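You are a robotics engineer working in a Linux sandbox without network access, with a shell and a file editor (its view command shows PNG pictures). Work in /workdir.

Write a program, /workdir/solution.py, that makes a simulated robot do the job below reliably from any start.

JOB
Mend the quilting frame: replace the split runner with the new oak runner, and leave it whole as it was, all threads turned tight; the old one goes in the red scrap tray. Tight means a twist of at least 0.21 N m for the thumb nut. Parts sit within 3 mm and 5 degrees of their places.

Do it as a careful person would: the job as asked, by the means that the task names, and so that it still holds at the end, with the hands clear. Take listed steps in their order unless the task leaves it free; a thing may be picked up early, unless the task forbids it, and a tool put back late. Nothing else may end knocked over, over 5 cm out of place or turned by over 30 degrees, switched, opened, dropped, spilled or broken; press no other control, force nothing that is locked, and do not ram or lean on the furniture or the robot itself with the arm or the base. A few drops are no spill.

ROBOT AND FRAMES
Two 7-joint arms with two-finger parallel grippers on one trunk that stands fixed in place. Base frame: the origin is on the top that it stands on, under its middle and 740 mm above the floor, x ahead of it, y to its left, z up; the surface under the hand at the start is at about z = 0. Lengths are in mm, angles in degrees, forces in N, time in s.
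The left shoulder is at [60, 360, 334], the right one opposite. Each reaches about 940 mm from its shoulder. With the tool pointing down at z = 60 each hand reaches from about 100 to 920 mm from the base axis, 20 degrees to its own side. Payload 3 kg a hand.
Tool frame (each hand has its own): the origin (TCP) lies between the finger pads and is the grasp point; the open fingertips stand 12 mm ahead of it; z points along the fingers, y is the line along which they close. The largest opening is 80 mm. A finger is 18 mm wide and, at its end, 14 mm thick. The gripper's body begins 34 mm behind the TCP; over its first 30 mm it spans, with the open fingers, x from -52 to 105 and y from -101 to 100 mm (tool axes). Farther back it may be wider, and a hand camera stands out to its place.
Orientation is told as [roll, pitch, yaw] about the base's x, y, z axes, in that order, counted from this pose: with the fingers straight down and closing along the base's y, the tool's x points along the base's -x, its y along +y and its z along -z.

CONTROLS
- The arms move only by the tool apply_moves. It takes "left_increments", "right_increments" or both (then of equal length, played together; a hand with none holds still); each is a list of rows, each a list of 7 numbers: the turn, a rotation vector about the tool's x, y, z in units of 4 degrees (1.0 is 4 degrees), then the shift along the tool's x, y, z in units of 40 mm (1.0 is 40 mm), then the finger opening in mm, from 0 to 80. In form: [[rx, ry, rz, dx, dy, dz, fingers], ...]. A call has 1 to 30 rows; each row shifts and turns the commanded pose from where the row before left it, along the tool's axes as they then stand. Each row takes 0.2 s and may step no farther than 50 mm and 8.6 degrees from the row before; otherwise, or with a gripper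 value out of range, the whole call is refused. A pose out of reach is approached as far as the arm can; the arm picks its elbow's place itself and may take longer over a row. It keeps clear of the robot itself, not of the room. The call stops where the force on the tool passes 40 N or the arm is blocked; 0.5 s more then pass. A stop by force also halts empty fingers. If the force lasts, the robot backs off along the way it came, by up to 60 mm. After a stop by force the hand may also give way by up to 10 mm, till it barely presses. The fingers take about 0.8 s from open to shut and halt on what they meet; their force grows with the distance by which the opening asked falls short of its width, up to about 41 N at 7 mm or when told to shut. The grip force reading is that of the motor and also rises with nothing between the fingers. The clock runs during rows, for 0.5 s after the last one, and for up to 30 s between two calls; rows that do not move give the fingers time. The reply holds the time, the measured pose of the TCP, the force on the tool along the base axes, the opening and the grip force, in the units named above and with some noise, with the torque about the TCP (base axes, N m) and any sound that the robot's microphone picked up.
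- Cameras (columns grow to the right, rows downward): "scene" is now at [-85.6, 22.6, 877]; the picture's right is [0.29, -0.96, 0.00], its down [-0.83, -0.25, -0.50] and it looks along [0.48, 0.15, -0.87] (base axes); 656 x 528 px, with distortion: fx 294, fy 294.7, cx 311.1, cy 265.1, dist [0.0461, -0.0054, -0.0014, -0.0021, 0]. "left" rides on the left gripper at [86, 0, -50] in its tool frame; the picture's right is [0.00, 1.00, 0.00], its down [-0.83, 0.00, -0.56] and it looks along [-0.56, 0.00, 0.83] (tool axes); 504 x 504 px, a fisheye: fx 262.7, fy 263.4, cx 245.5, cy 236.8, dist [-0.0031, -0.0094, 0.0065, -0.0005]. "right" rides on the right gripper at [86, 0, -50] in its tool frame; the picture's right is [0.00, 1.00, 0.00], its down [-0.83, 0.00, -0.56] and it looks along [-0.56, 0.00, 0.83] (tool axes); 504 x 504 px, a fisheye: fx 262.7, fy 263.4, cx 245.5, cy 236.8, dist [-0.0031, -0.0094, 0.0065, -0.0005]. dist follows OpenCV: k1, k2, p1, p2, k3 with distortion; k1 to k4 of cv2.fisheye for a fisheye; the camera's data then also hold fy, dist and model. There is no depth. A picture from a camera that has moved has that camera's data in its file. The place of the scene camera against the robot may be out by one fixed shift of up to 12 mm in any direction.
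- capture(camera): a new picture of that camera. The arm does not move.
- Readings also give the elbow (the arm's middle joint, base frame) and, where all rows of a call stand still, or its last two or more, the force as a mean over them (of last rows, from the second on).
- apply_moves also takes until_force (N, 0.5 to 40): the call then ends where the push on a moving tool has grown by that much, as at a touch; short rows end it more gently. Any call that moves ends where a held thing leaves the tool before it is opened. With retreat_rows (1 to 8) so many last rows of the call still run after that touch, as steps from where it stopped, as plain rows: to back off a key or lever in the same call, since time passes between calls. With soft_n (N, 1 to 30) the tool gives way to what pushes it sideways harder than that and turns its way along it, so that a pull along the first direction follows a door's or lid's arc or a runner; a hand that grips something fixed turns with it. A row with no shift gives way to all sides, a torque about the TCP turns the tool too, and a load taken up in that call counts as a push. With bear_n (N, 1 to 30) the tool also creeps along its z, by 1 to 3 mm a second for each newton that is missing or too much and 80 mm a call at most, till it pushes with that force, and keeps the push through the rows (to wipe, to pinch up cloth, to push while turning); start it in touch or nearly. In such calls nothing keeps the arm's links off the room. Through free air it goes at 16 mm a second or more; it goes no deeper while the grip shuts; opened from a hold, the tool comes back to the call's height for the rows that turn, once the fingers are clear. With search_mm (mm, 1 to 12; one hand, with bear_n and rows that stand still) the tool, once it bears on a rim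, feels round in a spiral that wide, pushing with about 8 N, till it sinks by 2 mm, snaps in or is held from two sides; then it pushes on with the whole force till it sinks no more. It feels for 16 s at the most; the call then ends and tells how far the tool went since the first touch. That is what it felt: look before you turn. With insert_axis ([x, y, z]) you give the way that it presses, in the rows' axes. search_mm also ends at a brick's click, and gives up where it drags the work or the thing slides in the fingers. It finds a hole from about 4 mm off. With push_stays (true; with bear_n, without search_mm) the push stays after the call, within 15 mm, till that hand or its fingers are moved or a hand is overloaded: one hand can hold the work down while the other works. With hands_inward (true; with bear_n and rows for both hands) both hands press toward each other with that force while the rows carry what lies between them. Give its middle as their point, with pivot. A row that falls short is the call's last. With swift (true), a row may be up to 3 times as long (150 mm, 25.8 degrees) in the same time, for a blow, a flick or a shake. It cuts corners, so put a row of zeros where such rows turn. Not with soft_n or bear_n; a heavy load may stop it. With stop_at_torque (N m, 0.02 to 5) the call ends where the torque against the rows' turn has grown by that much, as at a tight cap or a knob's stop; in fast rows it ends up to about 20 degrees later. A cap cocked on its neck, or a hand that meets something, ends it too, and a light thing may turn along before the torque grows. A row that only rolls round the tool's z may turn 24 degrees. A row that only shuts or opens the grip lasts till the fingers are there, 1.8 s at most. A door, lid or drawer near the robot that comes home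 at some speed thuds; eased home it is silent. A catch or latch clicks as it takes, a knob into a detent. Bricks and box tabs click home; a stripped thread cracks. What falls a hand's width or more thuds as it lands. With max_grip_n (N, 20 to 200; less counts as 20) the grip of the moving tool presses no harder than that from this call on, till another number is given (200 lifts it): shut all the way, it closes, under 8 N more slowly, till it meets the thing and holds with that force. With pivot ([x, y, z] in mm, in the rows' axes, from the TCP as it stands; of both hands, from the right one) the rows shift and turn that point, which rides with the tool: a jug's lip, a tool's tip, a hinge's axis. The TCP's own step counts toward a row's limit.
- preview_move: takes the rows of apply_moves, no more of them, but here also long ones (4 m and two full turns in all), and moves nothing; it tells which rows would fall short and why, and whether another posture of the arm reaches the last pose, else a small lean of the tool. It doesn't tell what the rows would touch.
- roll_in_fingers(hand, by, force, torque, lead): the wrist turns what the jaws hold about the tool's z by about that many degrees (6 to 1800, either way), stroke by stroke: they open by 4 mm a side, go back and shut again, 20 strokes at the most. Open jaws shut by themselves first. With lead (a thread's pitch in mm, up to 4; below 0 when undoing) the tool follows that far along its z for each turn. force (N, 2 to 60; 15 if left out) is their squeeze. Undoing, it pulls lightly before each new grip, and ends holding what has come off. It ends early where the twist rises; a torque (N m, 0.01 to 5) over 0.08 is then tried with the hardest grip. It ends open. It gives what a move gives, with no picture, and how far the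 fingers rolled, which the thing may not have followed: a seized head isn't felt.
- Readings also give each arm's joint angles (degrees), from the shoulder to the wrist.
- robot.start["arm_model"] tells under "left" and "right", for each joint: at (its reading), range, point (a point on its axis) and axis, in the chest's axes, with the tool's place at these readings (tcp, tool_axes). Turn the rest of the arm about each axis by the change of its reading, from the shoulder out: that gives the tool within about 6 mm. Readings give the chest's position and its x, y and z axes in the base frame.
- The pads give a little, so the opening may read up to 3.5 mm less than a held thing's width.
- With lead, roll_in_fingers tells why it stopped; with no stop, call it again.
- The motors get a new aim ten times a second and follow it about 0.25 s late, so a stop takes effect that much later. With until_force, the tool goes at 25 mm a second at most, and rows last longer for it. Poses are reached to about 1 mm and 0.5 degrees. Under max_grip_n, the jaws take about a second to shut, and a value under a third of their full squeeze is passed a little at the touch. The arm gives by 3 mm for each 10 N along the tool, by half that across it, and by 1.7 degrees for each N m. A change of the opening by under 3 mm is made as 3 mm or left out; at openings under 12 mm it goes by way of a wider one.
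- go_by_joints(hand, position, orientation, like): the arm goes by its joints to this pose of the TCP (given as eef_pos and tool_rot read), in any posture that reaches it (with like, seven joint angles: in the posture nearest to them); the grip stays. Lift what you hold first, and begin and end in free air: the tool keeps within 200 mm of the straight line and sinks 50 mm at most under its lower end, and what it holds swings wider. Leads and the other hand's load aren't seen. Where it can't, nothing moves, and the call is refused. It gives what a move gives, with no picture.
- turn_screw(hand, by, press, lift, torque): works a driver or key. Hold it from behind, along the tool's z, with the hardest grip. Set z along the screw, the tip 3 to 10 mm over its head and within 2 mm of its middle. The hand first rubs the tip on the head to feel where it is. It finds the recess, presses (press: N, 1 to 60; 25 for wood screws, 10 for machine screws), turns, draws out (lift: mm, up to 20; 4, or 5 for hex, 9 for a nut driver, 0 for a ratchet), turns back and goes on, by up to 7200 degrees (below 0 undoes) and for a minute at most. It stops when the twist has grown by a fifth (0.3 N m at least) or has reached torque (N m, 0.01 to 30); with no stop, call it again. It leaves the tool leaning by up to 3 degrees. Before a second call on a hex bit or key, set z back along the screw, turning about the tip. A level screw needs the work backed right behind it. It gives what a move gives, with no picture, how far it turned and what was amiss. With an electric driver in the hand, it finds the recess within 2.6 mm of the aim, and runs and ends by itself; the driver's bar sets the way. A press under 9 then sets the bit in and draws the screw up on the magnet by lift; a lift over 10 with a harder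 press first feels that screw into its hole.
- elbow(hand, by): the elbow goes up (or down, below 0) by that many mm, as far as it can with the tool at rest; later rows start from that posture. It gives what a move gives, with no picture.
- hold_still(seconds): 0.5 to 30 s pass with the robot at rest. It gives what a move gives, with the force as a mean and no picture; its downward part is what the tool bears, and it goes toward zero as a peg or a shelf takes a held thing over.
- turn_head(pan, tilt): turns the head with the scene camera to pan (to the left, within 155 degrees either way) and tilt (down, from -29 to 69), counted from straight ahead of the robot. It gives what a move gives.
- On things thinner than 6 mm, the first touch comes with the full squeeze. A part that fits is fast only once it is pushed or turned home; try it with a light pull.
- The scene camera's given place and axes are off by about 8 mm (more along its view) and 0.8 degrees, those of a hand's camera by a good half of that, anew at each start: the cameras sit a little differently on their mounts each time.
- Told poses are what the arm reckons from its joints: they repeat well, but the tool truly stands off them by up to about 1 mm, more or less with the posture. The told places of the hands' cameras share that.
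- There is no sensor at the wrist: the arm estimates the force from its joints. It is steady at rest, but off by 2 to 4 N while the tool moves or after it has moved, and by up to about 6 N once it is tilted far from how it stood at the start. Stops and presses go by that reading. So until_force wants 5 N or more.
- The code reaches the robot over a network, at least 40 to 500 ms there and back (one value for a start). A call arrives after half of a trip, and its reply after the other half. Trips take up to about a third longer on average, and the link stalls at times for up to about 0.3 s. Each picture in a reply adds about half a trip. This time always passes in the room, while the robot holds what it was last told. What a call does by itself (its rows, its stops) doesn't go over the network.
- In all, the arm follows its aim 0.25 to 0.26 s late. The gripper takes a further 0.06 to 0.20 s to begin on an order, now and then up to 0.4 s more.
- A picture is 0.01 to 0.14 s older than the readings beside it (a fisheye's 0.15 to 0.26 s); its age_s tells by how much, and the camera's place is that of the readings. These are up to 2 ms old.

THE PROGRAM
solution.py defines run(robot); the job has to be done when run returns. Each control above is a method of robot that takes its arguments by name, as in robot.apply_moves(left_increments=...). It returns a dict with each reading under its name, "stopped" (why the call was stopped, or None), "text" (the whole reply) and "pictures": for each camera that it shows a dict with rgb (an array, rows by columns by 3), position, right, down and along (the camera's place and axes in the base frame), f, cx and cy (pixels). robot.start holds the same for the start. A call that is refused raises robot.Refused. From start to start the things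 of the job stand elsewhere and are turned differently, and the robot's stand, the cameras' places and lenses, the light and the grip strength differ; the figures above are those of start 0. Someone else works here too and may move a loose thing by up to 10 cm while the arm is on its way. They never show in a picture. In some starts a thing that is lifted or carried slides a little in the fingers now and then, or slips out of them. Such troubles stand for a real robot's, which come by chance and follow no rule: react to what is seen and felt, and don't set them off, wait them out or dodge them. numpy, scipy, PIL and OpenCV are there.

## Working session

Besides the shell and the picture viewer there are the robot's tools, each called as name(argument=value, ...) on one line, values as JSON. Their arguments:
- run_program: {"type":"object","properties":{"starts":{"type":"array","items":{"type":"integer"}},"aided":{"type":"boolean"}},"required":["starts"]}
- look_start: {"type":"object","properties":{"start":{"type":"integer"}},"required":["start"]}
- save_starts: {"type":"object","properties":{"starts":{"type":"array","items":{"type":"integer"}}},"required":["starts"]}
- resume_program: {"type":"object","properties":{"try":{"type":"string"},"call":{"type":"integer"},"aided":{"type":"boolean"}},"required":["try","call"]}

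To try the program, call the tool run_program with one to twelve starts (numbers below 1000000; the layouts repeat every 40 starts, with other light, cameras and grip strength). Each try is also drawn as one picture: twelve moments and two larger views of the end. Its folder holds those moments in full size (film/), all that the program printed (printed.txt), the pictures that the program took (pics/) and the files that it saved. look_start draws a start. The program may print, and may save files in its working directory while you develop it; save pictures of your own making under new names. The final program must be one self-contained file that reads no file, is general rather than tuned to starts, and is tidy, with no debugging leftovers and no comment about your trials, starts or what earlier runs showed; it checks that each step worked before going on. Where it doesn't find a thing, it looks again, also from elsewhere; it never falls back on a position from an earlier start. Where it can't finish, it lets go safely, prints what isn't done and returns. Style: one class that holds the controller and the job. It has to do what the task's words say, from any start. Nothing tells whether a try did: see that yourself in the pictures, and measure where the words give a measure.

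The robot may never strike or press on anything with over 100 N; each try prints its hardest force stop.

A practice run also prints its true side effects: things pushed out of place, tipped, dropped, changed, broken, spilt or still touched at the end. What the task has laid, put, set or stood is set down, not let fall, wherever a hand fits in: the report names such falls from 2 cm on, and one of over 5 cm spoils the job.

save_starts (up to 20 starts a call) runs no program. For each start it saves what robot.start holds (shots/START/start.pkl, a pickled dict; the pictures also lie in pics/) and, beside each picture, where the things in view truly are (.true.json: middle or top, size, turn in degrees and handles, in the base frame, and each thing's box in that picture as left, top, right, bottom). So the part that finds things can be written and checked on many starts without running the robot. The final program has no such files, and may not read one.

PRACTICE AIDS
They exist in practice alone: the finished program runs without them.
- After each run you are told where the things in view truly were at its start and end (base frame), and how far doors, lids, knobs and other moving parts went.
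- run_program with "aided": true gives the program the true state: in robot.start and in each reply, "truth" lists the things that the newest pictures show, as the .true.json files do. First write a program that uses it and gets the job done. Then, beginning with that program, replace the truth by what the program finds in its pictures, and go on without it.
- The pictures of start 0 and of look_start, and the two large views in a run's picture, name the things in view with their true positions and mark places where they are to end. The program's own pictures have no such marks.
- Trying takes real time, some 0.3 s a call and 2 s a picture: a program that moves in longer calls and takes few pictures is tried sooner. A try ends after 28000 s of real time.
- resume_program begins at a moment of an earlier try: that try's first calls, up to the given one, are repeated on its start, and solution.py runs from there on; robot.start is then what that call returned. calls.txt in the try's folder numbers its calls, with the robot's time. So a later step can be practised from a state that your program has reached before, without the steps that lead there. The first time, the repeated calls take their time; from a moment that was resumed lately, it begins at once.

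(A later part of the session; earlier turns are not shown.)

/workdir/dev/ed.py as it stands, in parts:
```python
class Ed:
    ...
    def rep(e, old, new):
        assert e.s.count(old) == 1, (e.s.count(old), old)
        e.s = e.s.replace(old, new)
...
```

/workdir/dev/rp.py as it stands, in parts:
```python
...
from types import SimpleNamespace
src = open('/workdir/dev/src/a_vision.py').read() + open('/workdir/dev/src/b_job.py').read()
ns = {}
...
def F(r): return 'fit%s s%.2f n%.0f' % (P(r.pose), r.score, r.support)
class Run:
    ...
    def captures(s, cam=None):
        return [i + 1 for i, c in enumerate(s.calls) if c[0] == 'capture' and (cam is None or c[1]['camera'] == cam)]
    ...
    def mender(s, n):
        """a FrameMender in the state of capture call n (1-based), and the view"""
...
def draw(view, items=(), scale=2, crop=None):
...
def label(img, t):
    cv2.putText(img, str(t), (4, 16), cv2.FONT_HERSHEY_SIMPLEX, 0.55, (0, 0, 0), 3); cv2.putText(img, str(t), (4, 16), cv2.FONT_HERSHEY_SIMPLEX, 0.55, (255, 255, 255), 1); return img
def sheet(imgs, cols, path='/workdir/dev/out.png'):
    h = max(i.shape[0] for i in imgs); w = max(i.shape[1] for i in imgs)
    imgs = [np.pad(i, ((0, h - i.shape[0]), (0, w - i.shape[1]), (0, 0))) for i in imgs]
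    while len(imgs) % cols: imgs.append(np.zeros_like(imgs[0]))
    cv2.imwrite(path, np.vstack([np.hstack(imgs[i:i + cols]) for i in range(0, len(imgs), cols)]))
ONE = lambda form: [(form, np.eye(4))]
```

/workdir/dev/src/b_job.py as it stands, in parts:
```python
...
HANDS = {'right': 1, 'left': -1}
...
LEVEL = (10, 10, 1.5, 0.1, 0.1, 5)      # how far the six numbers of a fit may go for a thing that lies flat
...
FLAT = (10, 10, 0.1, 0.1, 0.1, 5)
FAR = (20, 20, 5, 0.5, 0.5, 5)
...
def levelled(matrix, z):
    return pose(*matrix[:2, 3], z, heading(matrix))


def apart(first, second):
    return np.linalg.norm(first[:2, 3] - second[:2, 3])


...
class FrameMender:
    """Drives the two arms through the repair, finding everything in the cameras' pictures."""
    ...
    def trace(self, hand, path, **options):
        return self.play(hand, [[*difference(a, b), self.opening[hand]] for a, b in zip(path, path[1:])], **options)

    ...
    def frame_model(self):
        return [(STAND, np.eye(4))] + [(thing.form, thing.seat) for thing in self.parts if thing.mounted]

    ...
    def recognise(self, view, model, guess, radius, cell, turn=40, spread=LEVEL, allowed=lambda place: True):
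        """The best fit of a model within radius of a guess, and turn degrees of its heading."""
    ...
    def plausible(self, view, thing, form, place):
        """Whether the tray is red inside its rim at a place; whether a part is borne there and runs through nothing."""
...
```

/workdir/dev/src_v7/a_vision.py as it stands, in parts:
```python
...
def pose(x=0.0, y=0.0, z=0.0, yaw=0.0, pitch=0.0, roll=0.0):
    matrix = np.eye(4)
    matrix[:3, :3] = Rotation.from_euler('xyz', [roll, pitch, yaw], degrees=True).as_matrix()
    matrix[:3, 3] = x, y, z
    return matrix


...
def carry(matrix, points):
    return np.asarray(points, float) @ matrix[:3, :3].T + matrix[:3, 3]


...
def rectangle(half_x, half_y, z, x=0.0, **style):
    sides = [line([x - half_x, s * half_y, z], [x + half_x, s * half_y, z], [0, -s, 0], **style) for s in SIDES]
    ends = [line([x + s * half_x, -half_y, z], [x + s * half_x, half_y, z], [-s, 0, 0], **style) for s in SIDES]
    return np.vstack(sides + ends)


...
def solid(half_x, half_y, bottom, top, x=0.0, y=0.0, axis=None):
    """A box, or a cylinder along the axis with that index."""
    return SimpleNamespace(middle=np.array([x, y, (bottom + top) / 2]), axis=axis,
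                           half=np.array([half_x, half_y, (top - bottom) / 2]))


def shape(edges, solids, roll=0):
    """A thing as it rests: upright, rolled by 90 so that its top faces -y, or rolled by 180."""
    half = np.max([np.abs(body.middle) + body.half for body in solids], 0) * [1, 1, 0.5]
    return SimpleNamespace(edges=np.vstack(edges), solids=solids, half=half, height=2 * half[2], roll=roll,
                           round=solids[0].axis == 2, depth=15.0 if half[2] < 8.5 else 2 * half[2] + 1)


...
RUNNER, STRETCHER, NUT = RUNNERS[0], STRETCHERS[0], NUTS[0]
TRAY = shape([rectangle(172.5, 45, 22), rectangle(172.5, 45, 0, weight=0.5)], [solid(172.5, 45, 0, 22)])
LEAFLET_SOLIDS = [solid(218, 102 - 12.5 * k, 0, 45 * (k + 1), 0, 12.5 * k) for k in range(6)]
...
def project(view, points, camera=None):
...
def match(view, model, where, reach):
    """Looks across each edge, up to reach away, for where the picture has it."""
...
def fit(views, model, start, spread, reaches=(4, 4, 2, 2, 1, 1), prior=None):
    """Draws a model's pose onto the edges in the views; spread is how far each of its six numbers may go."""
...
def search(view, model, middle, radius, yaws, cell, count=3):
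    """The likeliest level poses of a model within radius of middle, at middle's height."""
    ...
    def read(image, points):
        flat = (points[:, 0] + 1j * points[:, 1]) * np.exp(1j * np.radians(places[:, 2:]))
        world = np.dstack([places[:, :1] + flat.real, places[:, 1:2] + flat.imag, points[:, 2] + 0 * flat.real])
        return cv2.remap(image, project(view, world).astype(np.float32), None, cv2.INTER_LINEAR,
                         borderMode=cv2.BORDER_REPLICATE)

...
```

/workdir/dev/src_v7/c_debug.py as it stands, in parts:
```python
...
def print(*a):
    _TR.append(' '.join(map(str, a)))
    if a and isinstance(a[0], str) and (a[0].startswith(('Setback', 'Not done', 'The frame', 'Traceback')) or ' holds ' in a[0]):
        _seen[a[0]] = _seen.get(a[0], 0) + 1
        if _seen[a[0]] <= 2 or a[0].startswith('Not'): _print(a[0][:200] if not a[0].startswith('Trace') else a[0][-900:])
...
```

```bash
cd /workdir/dev; cat > t.py <<'E'
from rp import *
import rp
from multiprocessing import Pool
V = [x for x in pickle.load(open('tray_views.pkl', 'rb')) if x[2].name == 'scene']
print(len(V))
Ts = {'old': TRAY, 'rim': shape([rectangle(170.5, 43.6, 21.5)], [solid(170.5, 43.6, 0, 21.5)]),
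      'both': shape([rectangle(170.5, 43.6, 21.5), rectangle(170.5, 43.6, 0, weight=0.3)], [solid(170.5, 43.6, 0, 21.5)])}
def ev(k):
    T = Ts[k]; out = []
    rp.ns['TRAY'] = T
    for name, n, v, g in V:
        m = FrameMender.__new__(FrameMender); m.tray = 1
        r = m.recognise(v, ONE(T), pose(400, 50), 480, 4.0, 90, FAR, lambda p: m.plausible(v, 1, T, p))
        out.append((r.score, r.support, apart(r.pose, g), r.doubt[:2].max(), r.pose[2, 3]))
    o = np.array(out)
    return k, o.mean(0), o.min(0), o.max(0)
with Pool(2) as p:
    for r in p.map(ev, list(Ts)): print(r)
E
python3 t.py
```

```text
36
('old', array([  0.88, 188.09,   0.  ,   2.47,  -5.63]), array([  0.83, 178.68,   0.  ,   1.28,  -8.54]), array([  0.94, 207.19,   0.  ,   2.94,  -1.03]))
('rim', array([  0.96, 165.99,   6.7 ,   2.42,   1.05]), array([  0.84, 145.63,   3.37,   1.44, -10.49]), array([  0.98, 169.31,  20.02,   2.87,   5.08]))
('both', array([  0.93, 180.1 ,   5.83,   2.41,   0.72]), array([  0.78, 155.82,   2.75,   1.32, -10.59]), array([  0.96, 190.84,   6.96,   2.86,   4.99]))
```

```bash
cd /workdir/dev; cat > t.py <<'E'
from ed import *
with Ed('src/a_vision.py') as e:
    e.rep("TRAY = shape([rectangle(172.5, 45, 22), rectangle(172.5, 45, 0, weight=0.5)], [solid(172.5, 45, 0, 22)])",
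          "TRAY = shape([rectangle(170.5, 43.6, 21.5), rectangle(170.5, 43.6, 0, weight=0.3)], [solid(170.5, 43.6, 0, 21.5)])")
E
python3 t.py; cat > t.py <<'E'
from rp import *
from multiprocessing import Pool
V = [x for x in pickle.load(open('tray_views.pkl', 'rb')) if x[2].name != 'scene']
def ev(x):
    name, n, v, g = x
    m = FrameMender.__new__(FrameMender); m.tray = 1
    r = m.recognise(v, ONE(TRAY), levelled(g, 0), 130, 2.0, 40, FLAT, lambda p: m.plausible(v, 1, TRAY, p))
    return '%s #%d %s d%.2f' % (name[-3:], n, F(r), r.doubt[:2].max())
with Pool(2) as p: print('\n'.join(p.map(ev, V)))
E
python3 t.py | paste - - 
```

```text
120 #269 fit(381.2 -167.6 -0.0 y-1.3) s0.86 n141 d0.26	120 #272 fit(381.5 -167.6 -0.0 y-1.3) s0.96 n144 d0.29
121 #304 fit(694.1 15.4 0.0 y-83.4) s0.97 n138 d0.26	122 #287 fit(714.7 15.6 -0.0 y-84.6) s0.85 n139 d0.26
122 #290 fit(714.4 15.6 -0.0 y-84.6) s0.87 n143 d0.27	123 #305 fit(716.5 33.0 0.0 y-89.1) s0.86 n142 d0.25
123 #308 fit(716.0 32.9 -0.0 y-89.1) s0.91 n146 d0.27	124 #308 fit(559.9 448.5 -0.0 y-53.0) s0.96 n135 d0.26
125 #288 fit(269.6 -161.9 -0.0 y-12.3) s0.96 n82 d0.26	126 #319 fit(710.5 21.1 -0.0 y88.4) s0.95 n146 d0.25
127 #279 fit(548.6 439.0 -0.0 y-45.2) s0.86 n143 d0.26	127 #282 fit(548.3 439.2 -0.0 y-45.2) s0.88 n150 d0.27
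127 #285 fit(548.3 438.8 -0.0 y-45.2) s0.88 n155 d0.30	127 #288 fit(546.5 440.8 0.0 y-45.2) s0.87 n166 d0.34
128 #299 fit(606.5 27.8 -0.0 y-81.6) s0.96 n84 d0.25	129 #401 fit(695.8 17.7 -0.0 y88.7) s0.96 n82 d0.26
130 #266 fit(366.1 -162.9 0.0 y4.3) s0.86 n144 d0.25	130 #269 fit(366.0 -162.8 0.0 y4.3) s0.86 n149 d0.27
131 #312 fit(706.7 20.1 0.0 y-83.7) s0.96 n137 d0.25	132 #315 fit(702.3 27.5 -0.0 y88.9) s0.86 n139 d0.26
132 #318 fit(702.3 27.4 -0.0 y88.9) s0.85 n143 d0.28	132 #321 fit(702.3 27.1 -0.0 y89.0) s0.85 n148 d0.31
133 #300 fit(697.4 25.6 0.0 y82.3) s0.95 n81 d0.25	134 #284 fit(694.3 22.6 -0.0 y-82.1) s0.86 n140 d0.25
134 #287 fit(694.4 22.9 -0.0 y-82.1) s0.95 n143 d0.27	135 #306 fit(715.0 22.1 -0.0 y88.0) s0.96 n136 d0.25
136 #389 fit(591.7 31.8 -0.0 y-86.1) s0.93 n146 d0.28	137 #301 fit(470.4 442.7 -0.0 y-48.0) s0.94 n80 d0.25
138 #288 fit(371.5 -166.0 0.0 y-1.0) s0.95 n137 d0.26	139 #302 fit(509.6 417.2 0.0 y-46.1) s0.86 n135 d0.26
139 #305 fit(509.7 417.1 0.0 y-46.1) s0.96 n139 d0.28	140 #335 fit(387.2 -163.7 -0.0 y1.9) s0.96 n85 d0.26
141 #296 fit(522.7 480.1 0.0 y-54.9) s0.96 n137 d0.25	142 #268 fit(690.7 27.8 0.0 y-82.3) s0.96 n78 d0.28
143 #293 fit(710.3 19.7 -0.0 y87.6) s0.89 n149 d0.25	143 #296 fit(710.1 19.8 -0.0 y87.6) s0.90 n156 d0.26
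144 #248 fit(700.9 29.6 0.0 y-84.9) s0.95 n79 d0.25	145 #303 fit(476.9 429.3 0.0 y-43.3) s0.96 n146 d0.25
146 #274 fit(698.4 19.4 -0.0 y-84.3) s0.87 n142 d0.25	147 #319 fit(408.0 521.8 0.0 y-58.0) s0.94 n135 d0.26
147 #322 fit(408.0 522.1 -0.0 y-58.1) s0.96 n141 d0.27	148 #261 fit(648.6 18.4 -0.0 y-90.2) s0.67 n110 d0.26
148 #264 fit(649.1 18.4 -0.0 y-90.4) s0.64 n108 d0.29	148 #267 fit(648.9 18.3 -0.0 y-90.4) s0.64 n112 d0.30
148 #270 fit(648.3 18.5 -0.0 y-89.9) s0.81 n157 d0.31	149 #258 fit(686.8 27.8 0.0 y84.4) s0.96 n79 d0.28
150 #262 fit(711.6 23.0 0.0 y83.7) s0.95 n82 d0.27	151 #276 fit(696.5 27.6 -0.0 y-84.1) s0.96 n141 d0.25
152 #276 fit(720.6 18.4 -0.0 y-84.6) s0.88 n143 d0.26	152 #279 fit(720.5 18.6 -0.0 y-84.6) s0.87 n145 d0.27
152 #282 fit(720.3 18.9 -0.0 y-84.6) s0.87 n155 d0.30	153 #301 fit(702.8 20.5 -0.0 y-83.4) s0.88 n143 d0.26
153 #304 fit(702.5 20.5 -0.0 y-83.5) s0.96 n145 d0.27	154 #270 fit(708.6 16.2 -0.0 y-81.7) s0.86 n147 d0.24
155 #256 fit(688.2 35.3 0.0 y-88.4) s0.86 n140 d0.26	155 #259 fit(687.8 35.1 0.0 y-88.4) s0.86 n143 d0.27
155 #262 fit(687.9 35.1 0.0 y-88.4) s0.90 n138 d0.29	
```

```bash
cd /workdir/dev; cat > margins.py <<'E'
import re, glob, collections, sys, numpy as np
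S = collections.defaultdict(list)
for f in sum([sorted(glob.glob('/workdir/runs/%s_*/trace.txt' % p)) for p in sys.argv[1:]], []):
    L = open(f, errors='ignore').read().split('\n'); run = f.split('/')[-2][-3:]
    for i, l in enumerate(L):
        m = re.search(r'#(\d+)\s+(see_loose|sits|see_frame) view ?([a-z ]*)\d*.*-> (True|False)', l)
        if not m: continue
        p = re.search(r'(recognise|see_mounted).* s([\d.]+) n(\d+) d([\d.]+)', L[i - 1])
        S[m.group(2), m.group(3).strip(), m.group(4)].append((float(p.group(2)), int(p.group(3)), float(p.group(4)), run + '#' + m.group(1)) if p else None)
for k in sorted(S):
    v = [x for x in S[k] if x]
    print(k, len(S[k]), end=' ')
    if v and k[2] == 'True':
        a = np.array([x[:3] for x in v]); print('score p0/2/10/50', np.percentile(a[:, 0], [0, 2, 10, 50]).round(2), 'n min', a[:, 1].min(), 'd max', a[:, 2].max(), [x[3] for x in sorted(v)[:3]])
    else: print(v[:14] if 'tray' not in k[1] else '')
E
python3 margins.py 019 020 021; grep -ac "circle_down" ../runs/02*/trace.txt | awk -F: '{printf "%s ", $2}'; echo; grep -a "enter .*False" ../runs/02*/trace.txt | cut -c1-150; cd ../runs/021_start151; grep -a "stopped\|force" calls.txt | grep -av "until" | head
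```

```text
('see_frame', '', 'False') 41 [(0.12, 1, 7.43, '122#383'), (0.09, 2, 5.57, '122#836'), (0.0, 0, 10.0, '122#865'), (0.44, 28, 6.71, '122#868'), (0.0, 0, 10.0, '122#871'), (0.44, 53, 6.01, '122#874'), (0.0, 0, 10.0, '122#880'), (0.09, 2, 5.6, '122#934'), (0.0, 0, 10.0, '122#963'), (0.37, 27, 7.35, '122#966'), (0.0, 0, 10.0, '122#969'), (0.42, 51, 5.62, '122#972'), (0.0, 0, 10.0, '122#978'), (0.2, 5, 3.88, '124#661')]
('see_frame', '', 'True') 1619 score p0/2/10/50 [0.61 0.65 0.68 0.88] n min 71.0 d max 1.52 ['140#171', '140#174', '155#303']
('see_loose', 'new runner', 'False') 4 [(0.94, 81, 3.31, '123#20'), (0.94, 81, 3.29, '123#47'), (0.94, 79, 3.36, '132#20'), (0.94, 79, 3.35, '132#40')]
('see_loose', 'new runner', 'True') 148 score p0/2/10/50 [0.7  0.71 0.73 0.94] n min 76.0 d max 3.1 ['125#20', '125#39', '130#20']
('see_loose', 'scrap tray', 'False') 107 
('see_loose', 'scrap tray', 'True') 95 score p0/2/10/50 [0.55 0.59 0.63 0.88] n min 79.0 d max 2.96 ['146#274', '123#308', '135#306']
('see_loose', 'split runner', 'True') 35 score p0/2/10/50 [0.86 0.87 0.89 0.91] n min 174.0 d max 0.82 ['142#278', '155#272', '130#279']
('see_loose', 'stretcher', 'True') 235 score p0/2/10/50 [0.89 0.92 0.96 0.98] n min 94.0 d max 0.39 ['155#347', '155#409', '155#405']
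('see_loose', 'thumb nut', 'False') 6 [(0.89, 44, 1.86, '122#754'), (0.45, 23, 1.69, '122#759'), (0.45, 23, 1.86, '122#762'), (0.73, 11, 1.08, '122#776'), (0.55, 28, 1.81, '122#780'), (0.39, 15, 0.75, '122#783')]
('see_loose', 'thumb nut', 'True') 438 score p0/2/10/50 [0.46 0.74 0.8  0.87] n min 33.0 d max 2.84 ['142#764', '142#768', '140#616']
('sits', 'new runner', 'True') 35 score p0/2/10/50 [0.9  0.9  0.91 0.94] n min 186.0 d max 0.48 ['155#343', '127#342', '145#401']
('sits', 'stretcher', 'True') 70 score p0/2/10/50 [0.82 0.83 0.86 0.89] n min 132.0 d max 0.34 ['155#452', '126#506', '155#401']
('sits', 'thumb nut', 'True') 275 score p0/2/10/50 [0.5  0.66 0.71 0.77] n min 25.0 d max 0.8 ['155#874', '131#581', '144#698']
2 0 1 1 0 0 0 1 0 0 2 1 1 0 1 0 0 2 1 0 1 0 2 0 
```

```bash
cd /workdir/dev; cat > t.py <<'E'
from rp import *
R = Run('021_start151')
for i, (name, k, d, s) in enumerate(R.calls):
    st = d.get('stopped')
    if st and ('until_force' not in k or '40' in st): print(i + 1, name, st, {a: b for a, b in k.items() if 'incr' not in a})
    f = max(np.linalg.norm(d.get(h + '_contact_force', [0])) for h in HANDS)
    if f > 14: print(i + 1, name, 'F', f, st, {a: b for a, b in k.items() if 'incr' not in a})
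E
python3 t.py; grep -an "" ../runs/021_start151/trace.txt | sed -n 1,60p | grep -a "slide\|plan" | cut -c1-200
```

```text
247 apply_moves stopped in row 8 (left hand): the force on the tool passed its limit at 40 N (the readings are from after the stop); the commanded pose is now the measured one {'until_force': 5.0}
406 apply_moves stopped in row 4 (left hand): the held thing left the tool; the commanded pose is now the measured one {}
24:   39.9 #20  plan_slides f -> [[0,60]] 
25:   39.9 #20  >slide 0 60
33:   71.9 #34  slide -> None 
```

```bash
cd /workdir/dev; grep -a " #2[34][0-9] \| #25[0-3] " ../runs/021_start151/trace.txt | cut -c1-200; cat > t.py <<'E'
from rp import *
R = Run('021_start151')
for i in range(243, 251):
    name, k, d, s = R.calls[i - 1]
    print(i, name, len(k.get('left_increments', [])), np.round(k.get('left_increments', [[0]])[0], 3), d.get('left_eef_pos'), d.get('left_contact_force'), d.get('left_ft_torque'), d.get('stopped'))
imgs = []
for n in [c for c in R.captures() if 236 < c < 256][:3]:
    m, v = R.mender(n); imgs.append(label(draw(v, [], 1), n))
for run, n in (('020_start140', 171), ('021_start155', 303), ('021_start155', 874)):
    m, v = Run(run).mender(n)
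    held = [t for t in m.parts if t.grip is not None]
    for t in held: v.blocks.append((t.form.solids, v.hand @ t.grip))
    r = fit([v], m.frame_model(), levelled(m.stand, 0), LEVEL, (3, 2, 1, 1)); print(run, n, F(r))
    imgs.append(label(draw(v, [(m.frame_model(), r.pose)], 1), run[-3:] + ' %d' % n))
sheet(imgs, 3)
E
python3 t.py
```

```text
  549.6 #234   see_frame view -> True (326.7 -56.5 0.2 y41.2)
  549.6 #234   see_mounted view stretcher 2 [1,1,0.10,0.05] -> fit(232.5 -138.8 68.2 y131.1) s0.89 n165 d0.11 
  551.4 #235   settle left (232.5 -138.8 99.2 y-48.9) -> None [ 0.26  0.04 -0.12  0.05  0.22 -0.12]
  553.8 #236   touch_down left 83.22 8.00 -> 82.64 (232.4 -139.1 82.6 y-48.8) F[1.3, 0.7, -1.7] w44.1
  555.7 #239   follow view stretcher 2 -> None [  0.08  -0.26 -14.14  -0.05  -0.03  -0.13] looks [  0.09  -0.26 -14.11  -0.05  -0.01  -0.13]
  557.8 #240   draw_off left (232.2 -139.1 116.4 y-48.7) 4.50 -> None (232.1 -138.6 116.6 y-48.7) F[0.3, 2.2, -3.2] w27.0
  558.8 #241  take -> left 
  558.8 #241  >lay_down left spot
  558.8 #241   keep_spot stretcher 2 -> None (346.7 223.5 0.0 y153.7)
  565.9 #244   follow view stretcher 2 -> None [ -0.11  -0.26 -14.27  -0.03  -0.04  -0.1 ] looks [ -0.1   -0.27 -14.24  -0.03  -0.01  -0.1 ]
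  574.8 #247   touch_down left 8.27 -> 14.52 (346.1 223.5 14.5 y-26.3) F[0.3, 1.8, -1.0] w27.0
  575.8 #248   let_go left 0.00 -> None (346.1 223.5 14.6 y-26.3) F[0.1, 1.7, -0.5] w35.0
  577.7 #251    recognise view (346.3 223.7 0.0 y153.6) 40 2.00 40 [10,10,1.50,0.10] f -> fit(346.2 224.0 -0.1 y153.7) s0.98 n181 d0.11 
  577.7 #251   see_loose view stretcher 2 40 -> True 
  577.7 #251  lay_down -> None 
  577.7 #251 transfer -> None 
  577.7 #251 >transfer split runner tray
  577.7 #251  >take split runner tray
243 apply_moves 1 [-0.  0. -0. -0.  0. -0.  0.] [346.5, 223.6, 149.9] [0.3, -1.2, -3.0] [0.39, 0.09, 0.09] None
244 capture 0 [0] None None None None
245 apply_moves 1 [ 0.01 -0.01 -0.01  0.03  0.01  0.    0.  ] [345.5, 223.5, 150.0] [0.1, -0.3, -3.1] [0.28, 0.05, 0.1] None
246 apply_moves 25 [-0.    0.   -0.    0.    0.    0.12  0.  ] [346.0, 224.0, 24.5] [-1.1, 1.6, -2.9] [-0.18, -0.1, 0.04] None
247 apply_moves 10 [-0.    0.   -0.    0.    0.    0.04  0.  ] [345.5, 224.1, 14.4] [0.3, 1.8, -1.0] [-0.02, 0.02, -0.05] stopped in row 8 (left hand): the force on the tool passed its limit at 40 N (the readings are from after the stop); the commanded pose is now the measured one
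248 apply_moves 1 [-0.  0. -0. -0.  0. -0. 35.] [345.5, 224.1, 14.5] [0.1, 1.7, -0.5] [-0.02, 0.03, -0.06] None
249 apply_moves 3 [-0.   0.  -0.  -0.  -0.  -0.5 35. ] [345.7, 224.3, 74.4] [1.1, -1.0, -3.4] [0.24, 0.11, 0.05] None
250 apply_moves 1 [-0.  0. -0. -0.  0. -0. 35.] [345.9, 224.2, 74.3] [1.0, -0.9, -3.3] [0.24, 0.09, 0.04] None
020_start140 171 fit(499.2 349.2 -0.3 y-57.2) s0.61 n241
021_start155 303 fit(320.8 71.9 -0.4 y5.9) s0.65 n90
021_start155 874 fit(320.2 72.9 0.0 y4.8) s0.70 n404
```

View /workdir/dev/out.png

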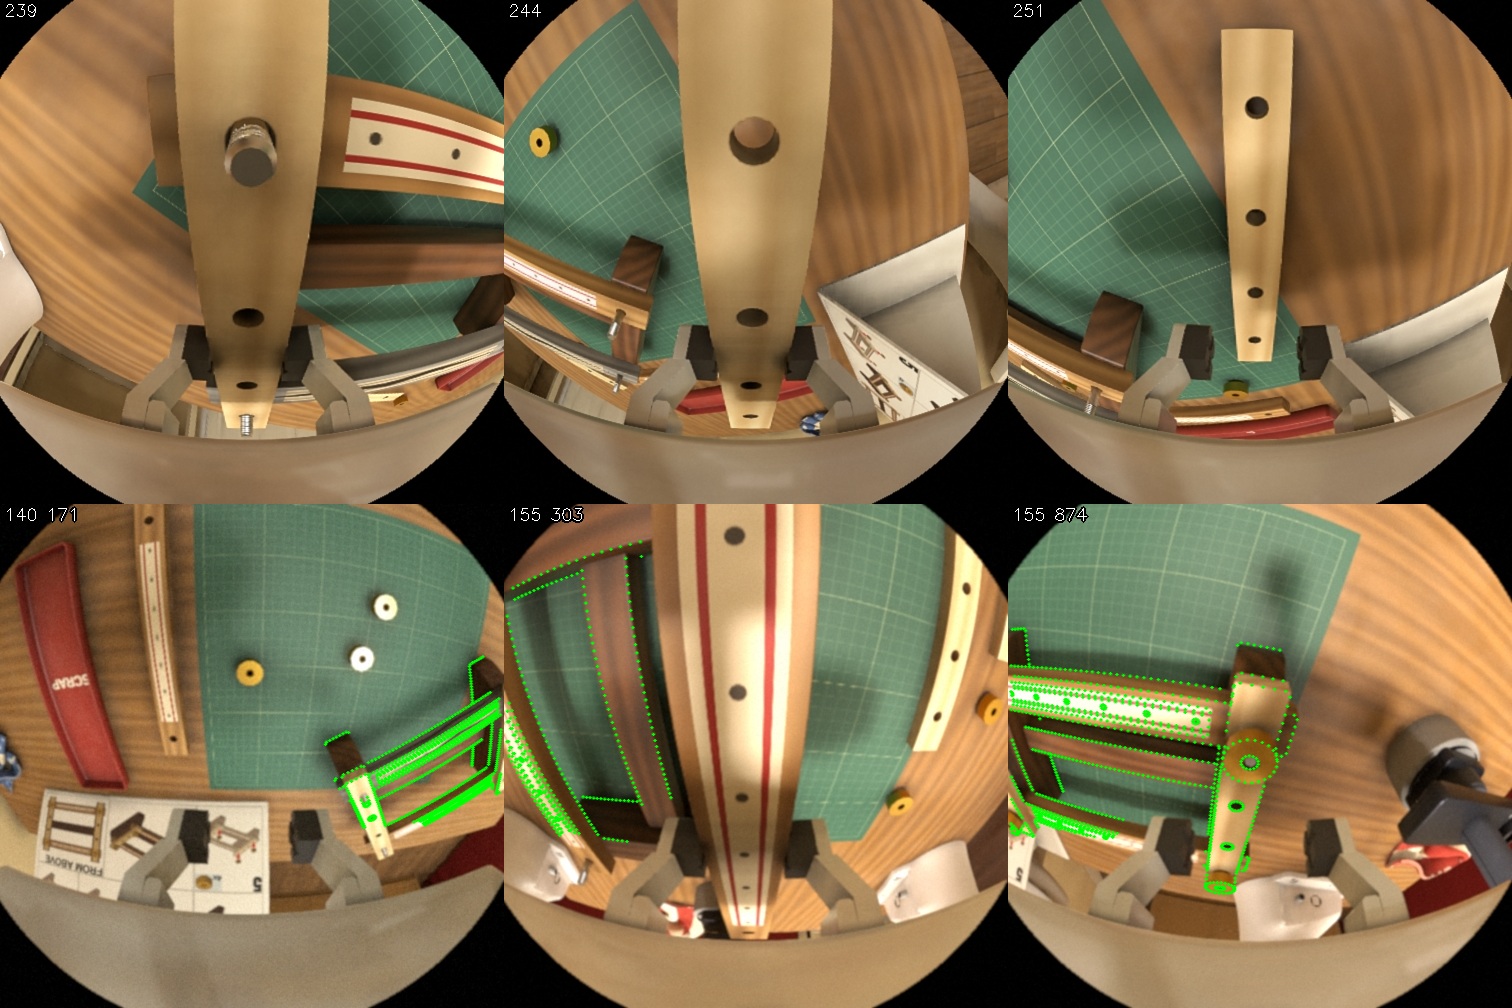

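```bash
cd /workdir/dev; cat > t.py <<'E'
import re, glob, collections, numpy as np
S = collections.defaultdict(list)
for f in sorted(glob.glob('/workdir/runs/019_*/trace.txt') + glob.glob('/workdir/runs/02*/trace.txt')):
    L = open(f, errors='ignore').read().split('\n'); run = f.split('/')[-2][-3:]; ctx = []
    for i, l in enumerate(L):
        m = re.search(r'#\d+ +>(\w+) ?(.*)', l)
        if m:
            cur = m.group(1)
            if cur == 'transfer': what = m.group(2).rstrip('0123456789 ').split()[0]
        m = re.search(r'#(\d+)\s+see_frame view (\d*) ?-> (True|False)', l)
        p = re.search(r'recognise.* s([\d.]+) n(\d+) d([\d.]+)', L[i - 1])
        if m and p and m.group(2) != '30': S[cur, what, m.group(3)].append((float(p.group(1)), int(p.group(2)), run + '#' + m.group(1)))
for k in sorted(S): print(k, len(S[k]), sorted(S[k])[:7])
E
python3 t.py
```

```text
('put_on', 'new', 'True') 4 [(0.65, 90, '155#303'), (0.68, 71, '125#330'), (0.69, 96, '142#314'), (0.88, 493, '154#357')]
('put_on', 'stretcher', 'True') 2 [(0.7, 298, '155#368'), (0.7, 405, '155#452')]
('put_on', 'thumb', 'True') 3 [(0.69, 284, '155#848'), (0.72, 195, '133#825'), (0.72, 202, '155#831')]
('take', 'split', 'True') 1 [(0.65, 280, '155#246')]
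('tighten', 'thumb', 'True') 2 [(0.7, 404, '155#874'), (0.91, 419, '129#694')]
```

```bash
cd /workdir/dev; grep -a "calibrate\|END" -A6 ../runs/021_start155/trace.txt | grep -a "calibrate\|END\|recog" | cut -c1-260;  cat > t.py <<'E'
from rp import *
import sys
for run in ['021_start155', '021_start154', '021_start148']:
    R = Run(run); out = {'left': [], 'right': []}
    for n in R.captures()[::2]:
        m, v = R.mender(n)
        if v.name == 'scene' or not m.correction[v.name].any(): continue
        for t in m.parts:
            if t.grip is not None: v.blocks.append((t.form.solids, v.hand @ t.grip))
        r = fit([v], m.frame_model(), levelled(m.stand, 0), LEVEL, (3, 2, 1, 1))
        if r.support > 150: out[v.name].append(round(r.score, 2))
    for h in out: print(run, h, np.percentile(out[h], [0, 10, 50, 90]), len(out[h]))
R = Run('021_start155'); imgs = []
for n in (246, 452):
    m, v = R.mender(n)
    r = fit([v], m.frame_model(), levelled(m.stand, 0), LEVEL, (3, 2, 1, 1))
    f = match(v, m.frame_model(), r.pose, 1)
    err = ((project(v, carry(r.pose, f.points)) - f.pixels) * f.normal).sum(1)
    img = draw(v, [], 2)
    for (u, w), e, wt, due in zip(project(v, carry(r.pose, f.points)), err, f.weight, f.due):
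        cv2.circle(img, (int(u * 2 + .5), int(w * 2 + .5)), 2, (255, 0, 0) if wt < 0.6 * due else (0, 0, 255) if abs(e) > 0.9 else (0, 255, 0), -1)
    imgs.append(label(img, '%d %s %.2f' % (n, v.name, r.score)))
sheet(imgs, 2)
E
python3 t.py
```

```text
    4.1 #3   >calibrate right
   12.2 #6    recognise view (315.4 63.5 0.0 y6.0) 130 3.00 -> fit(322.0 74.4 4.2 y5.6) s0.93 n765 d0.10 
   17.6 #9    recognise view (322.0 74.4 4.2 y5.6) 130 3.00 -> fit(319.3 74.7 3.9 y5.5) s0.89 n703 d0.08 
   23.4 #12   recognise view (319.3 74.7 3.9 y5.5) 130 3.00 -> fit(318.2 73.3 4.6 y5.6) s0.91 n716 d0.11 
   34.4 #18  calibrate -> True 
   42.3 #20   recognise view (320.2 72.9 0.0 y5.8) 130 4.00 -> fit(315.4 63.5 -2.3 y6.0) s0.76 n610 d1.14 
   42.3 #20    recognise view (400.0 50.0 0.0 y0.0) 480 4.00 90 [20,20,5,0.50] f -> fit(692.4 37.3 -3.8 y-88.4) s0.92 n195 d2.63 
  329.5 #122   >calibrate left
  341.3 #127    recognise view (320.0 72.2 0.0 y5.8) 130 3.00 -> fit(316.6 67.7 0.7 y6.1) s0.82 n616 d0.14 
  346.4 #130    recognise view (316.6 67.7 0.7 y6.1) 130 3.00 -> fit(316.1 72.7 0.4 y6.1) s0.84 n600 d0.13 
  350.9 #133    recognise view (316.1 72.7 0.4 y6.1) 130 3.00 -> fit(319.8 76.7 1.4 y6.1) s0.73 n584 d0.14 
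  356.0 #136    recognise view (319.8 76.7 1.4 y6.1) 130 3.00 -> fit(325.0 73.4 0.9 y6.1) s0.77 n614 d0.13 
  360.8 #139    recognise view (325.0 73.4 0.9 y6.1) 130 3.00 -> fit(323.5 68.5 -0.1 y6.1) s0.76 n621 d0.13 
  360.8 #139   calibrate -> True 
END 1443.9 calls 875 corr {'scene': array([-2.53, -6.46,  0.06, -0.1 , -0.38,  0.41]), 'right': array([-1.01, -2.94,  3.02,  0.  , -0.14, -0.33]), 'left': array([ 3.21,  1.73,  2.81, -0.43, -0.58,  0.04])}
021_start155 left [0.65 0.67 0.75 0.8 ] 10
021_start155 right [0.78 0.84 0.88 0.94] 13Traceback (most recent call last):
  File "/workdir/dev/t.py", line 12, in <module>
    for h in out: print(run, h, np.percentile(out[h], [0, 10, 50, 90]), len(out[h]))
                                ~~~~~~~~~~~~~^^^^^^^^^^^^^^^^^^^^^^^^^
    return _quantile_unchecked(
        a, q, axis, out, overwrite_input, method, keepdims, weights)
    return _ureduce(a,
                    func=_quantile_ureduce_func,
    ...<5 lines>...
                    overwrite_input=overwrite_input,
                    method=method)
    r = func(a, **kwargs)
    result = _quantile(arr,
                       quantiles=q,
    ...<2 lines>...
                       out=out,
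                       weights=wgt)
    slices_having_nans = np.isnan(arr[-1, ...])
                                  ~~~^^^^^^^^^
IndexError: index -1 is out of bounds for axis 0 with size 0
```

View /workdir/dev/out.png

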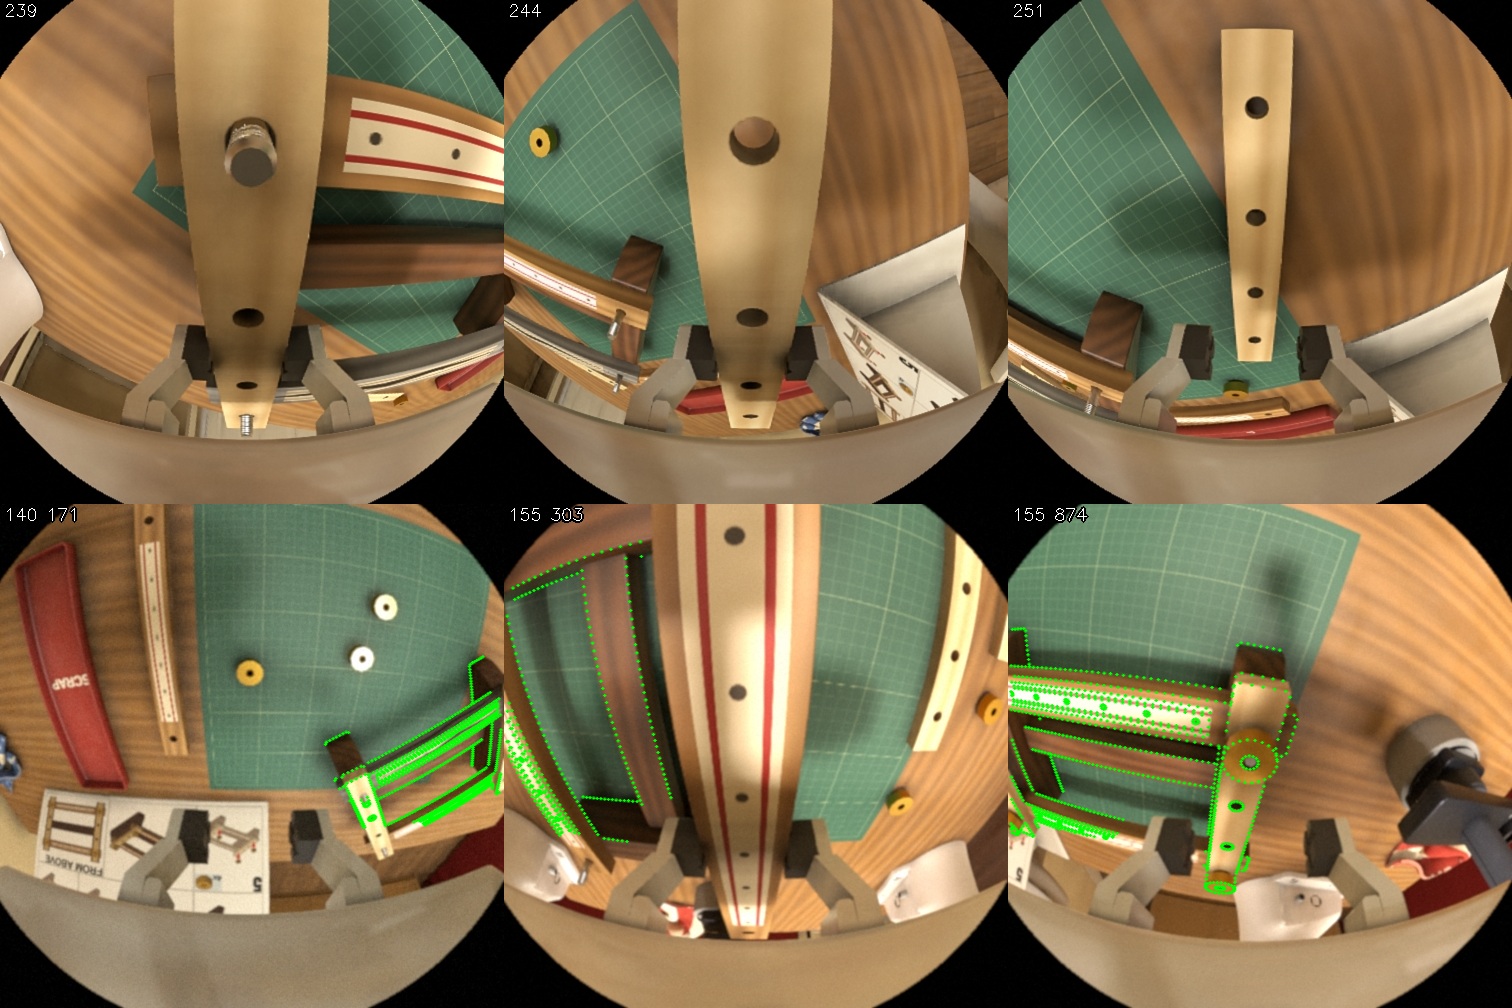

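```bash
cd /workdir/dev; sed -i "s/for run in \['021_start155', '021_start154', '021_start148'\]/for run in []/" t.py; python3 t.py; for d in ../runs/019_* ../runs/02*; do echo -n "${d: -3}: "; grep -a "recognise.* 130 3.00" $d/trace.txt | sed 's/.* s\(0\.[0-9]*\) .*/\1/' | tr '\n' ' '; echo; done
```

```text
120: 0.92 0.90 0.92 0.92 0.93 
121: 0.89 0.90 0.90 0.92 0.90 0.92 0.91 0.93 0.94 0.94 
122: 0.88 0.87 0.90 0.92 0.91 0.92 0.93 0.91 0.92 0.89 
123: 0.92 0.92 0.92 0.92 0.88 
124: 0.91 0.86 0.90 0.90 0.90 0.91 0.92 0.93 0.91 0.91 
125: 0.91 0.90 0.93 0.90 0.90 
126: 0.90 0.92 0.90 0.91 0.88 0.90 0.89 0.92 0.93 0.92 
127: 0.93 0.89 0.91 0.93 0.91 0.92 0.93 0.92 0.92 0.91 
128: 0.90 0.89 0.88 0.92 0.91 0.57 0.89 0.89 0.89 0.91 0.87 
129: 0.90 0.88 0.94 0.92 0.90 0.55 0.88 0.86 0.89 0.92 0.89 
130: 0.88 0.84 0.83 0.86 0.86 
131: 0.91 0.91 0.91 0.95 0.92 0.51 0.89 0.88 0.91 0.93 0.92 
132: 0.90 0.90 0.89 0.91 0.86 0.50 0.42 0.91 0.91 0.91 0.93 0.91 
133: 0.92 0.89 0.92 0.91 0.92 0.55 0.90 0.91 0.91 0.89 
134: 0.87 0.86 0.90 0.93 0.90 0.85 0.84 0.84 0.87 0.85 
135: 0.93 0.92 0.93 0.93 0.92 0.92 0.93 0.93 0.92 0.92 
136: 0.90 0.89 0.91 0.92 0.92 0.84 0.82 0.82 0.87 0.81 
137: 0.90 0.90 0.89 0.93 0.91 0.90 0.90 0.90 0.91 0.87 
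138: 0.90 0.88 0.90 0.91 0.89 
139: 0.87 0.88 0.83 0.87 0.85 0.90 0.88 0.89 0.90 0.89 
140: 0.91 0.91 0.94 0.95 0.94 0.62 0.75 0.81 0.81 0.86 
141: 0.93 0.93 0.93 0.93 0.91 0.92 0.91 0.92 0.93 0.90 
142: 0.88 0.86 0.85 0.86 0.87 0.50 0.37 0.86 0.84 0.85 0.88 0.84 
143: 0.93 0.93 0.94 0.93 0.91 0.92 0.91 0.90 0.92 0.91 
144: 0.38 0.92 0.89 0.91 0.92 0.92 
145: 0.90 0.89 0.90 0.92 0.90 0.91 0.91 0.92 0.90 0.91 
146: 0.93 0.92 0.93 0.93 0.91 0.77 0.91 0.93 0.91 0.91 
147: 0.90 0.89 0.91 0.92 0.91 0.50 0.35 0.90 0.93 0.94 0.93 0.91 
148: 0.93 0.92 0.91 0.92 0.92 0.88 0.84 0.88 0.87 0.88 
149: 0.91 0.90 0.91 0.92 0.92 0.83 0.85 0.81 0.86 0.83 
150: 0.92 0.93 0.91 0.92 0.87 0.91 0.91 0.94 0.93 0.91 
151: 0.90 0.92 0.93 0.92 0.89 0.44 0.44 0.91 0.92 0.93 0.93 0.90 
152: 0.48 0.34 0.92 0.91 0.93 0.93 0.89 
153: 0.91 0.89 0.92 0.92 0.93 0.90 0.92 0.90 0.93 0.89 
154: 0.48 0.93 0.92 0.92 0.92 0.89 
155: 0.93 0.89 0.91 0.93 0.92 0.82 0.84 0.73 0.77 0.76 
```

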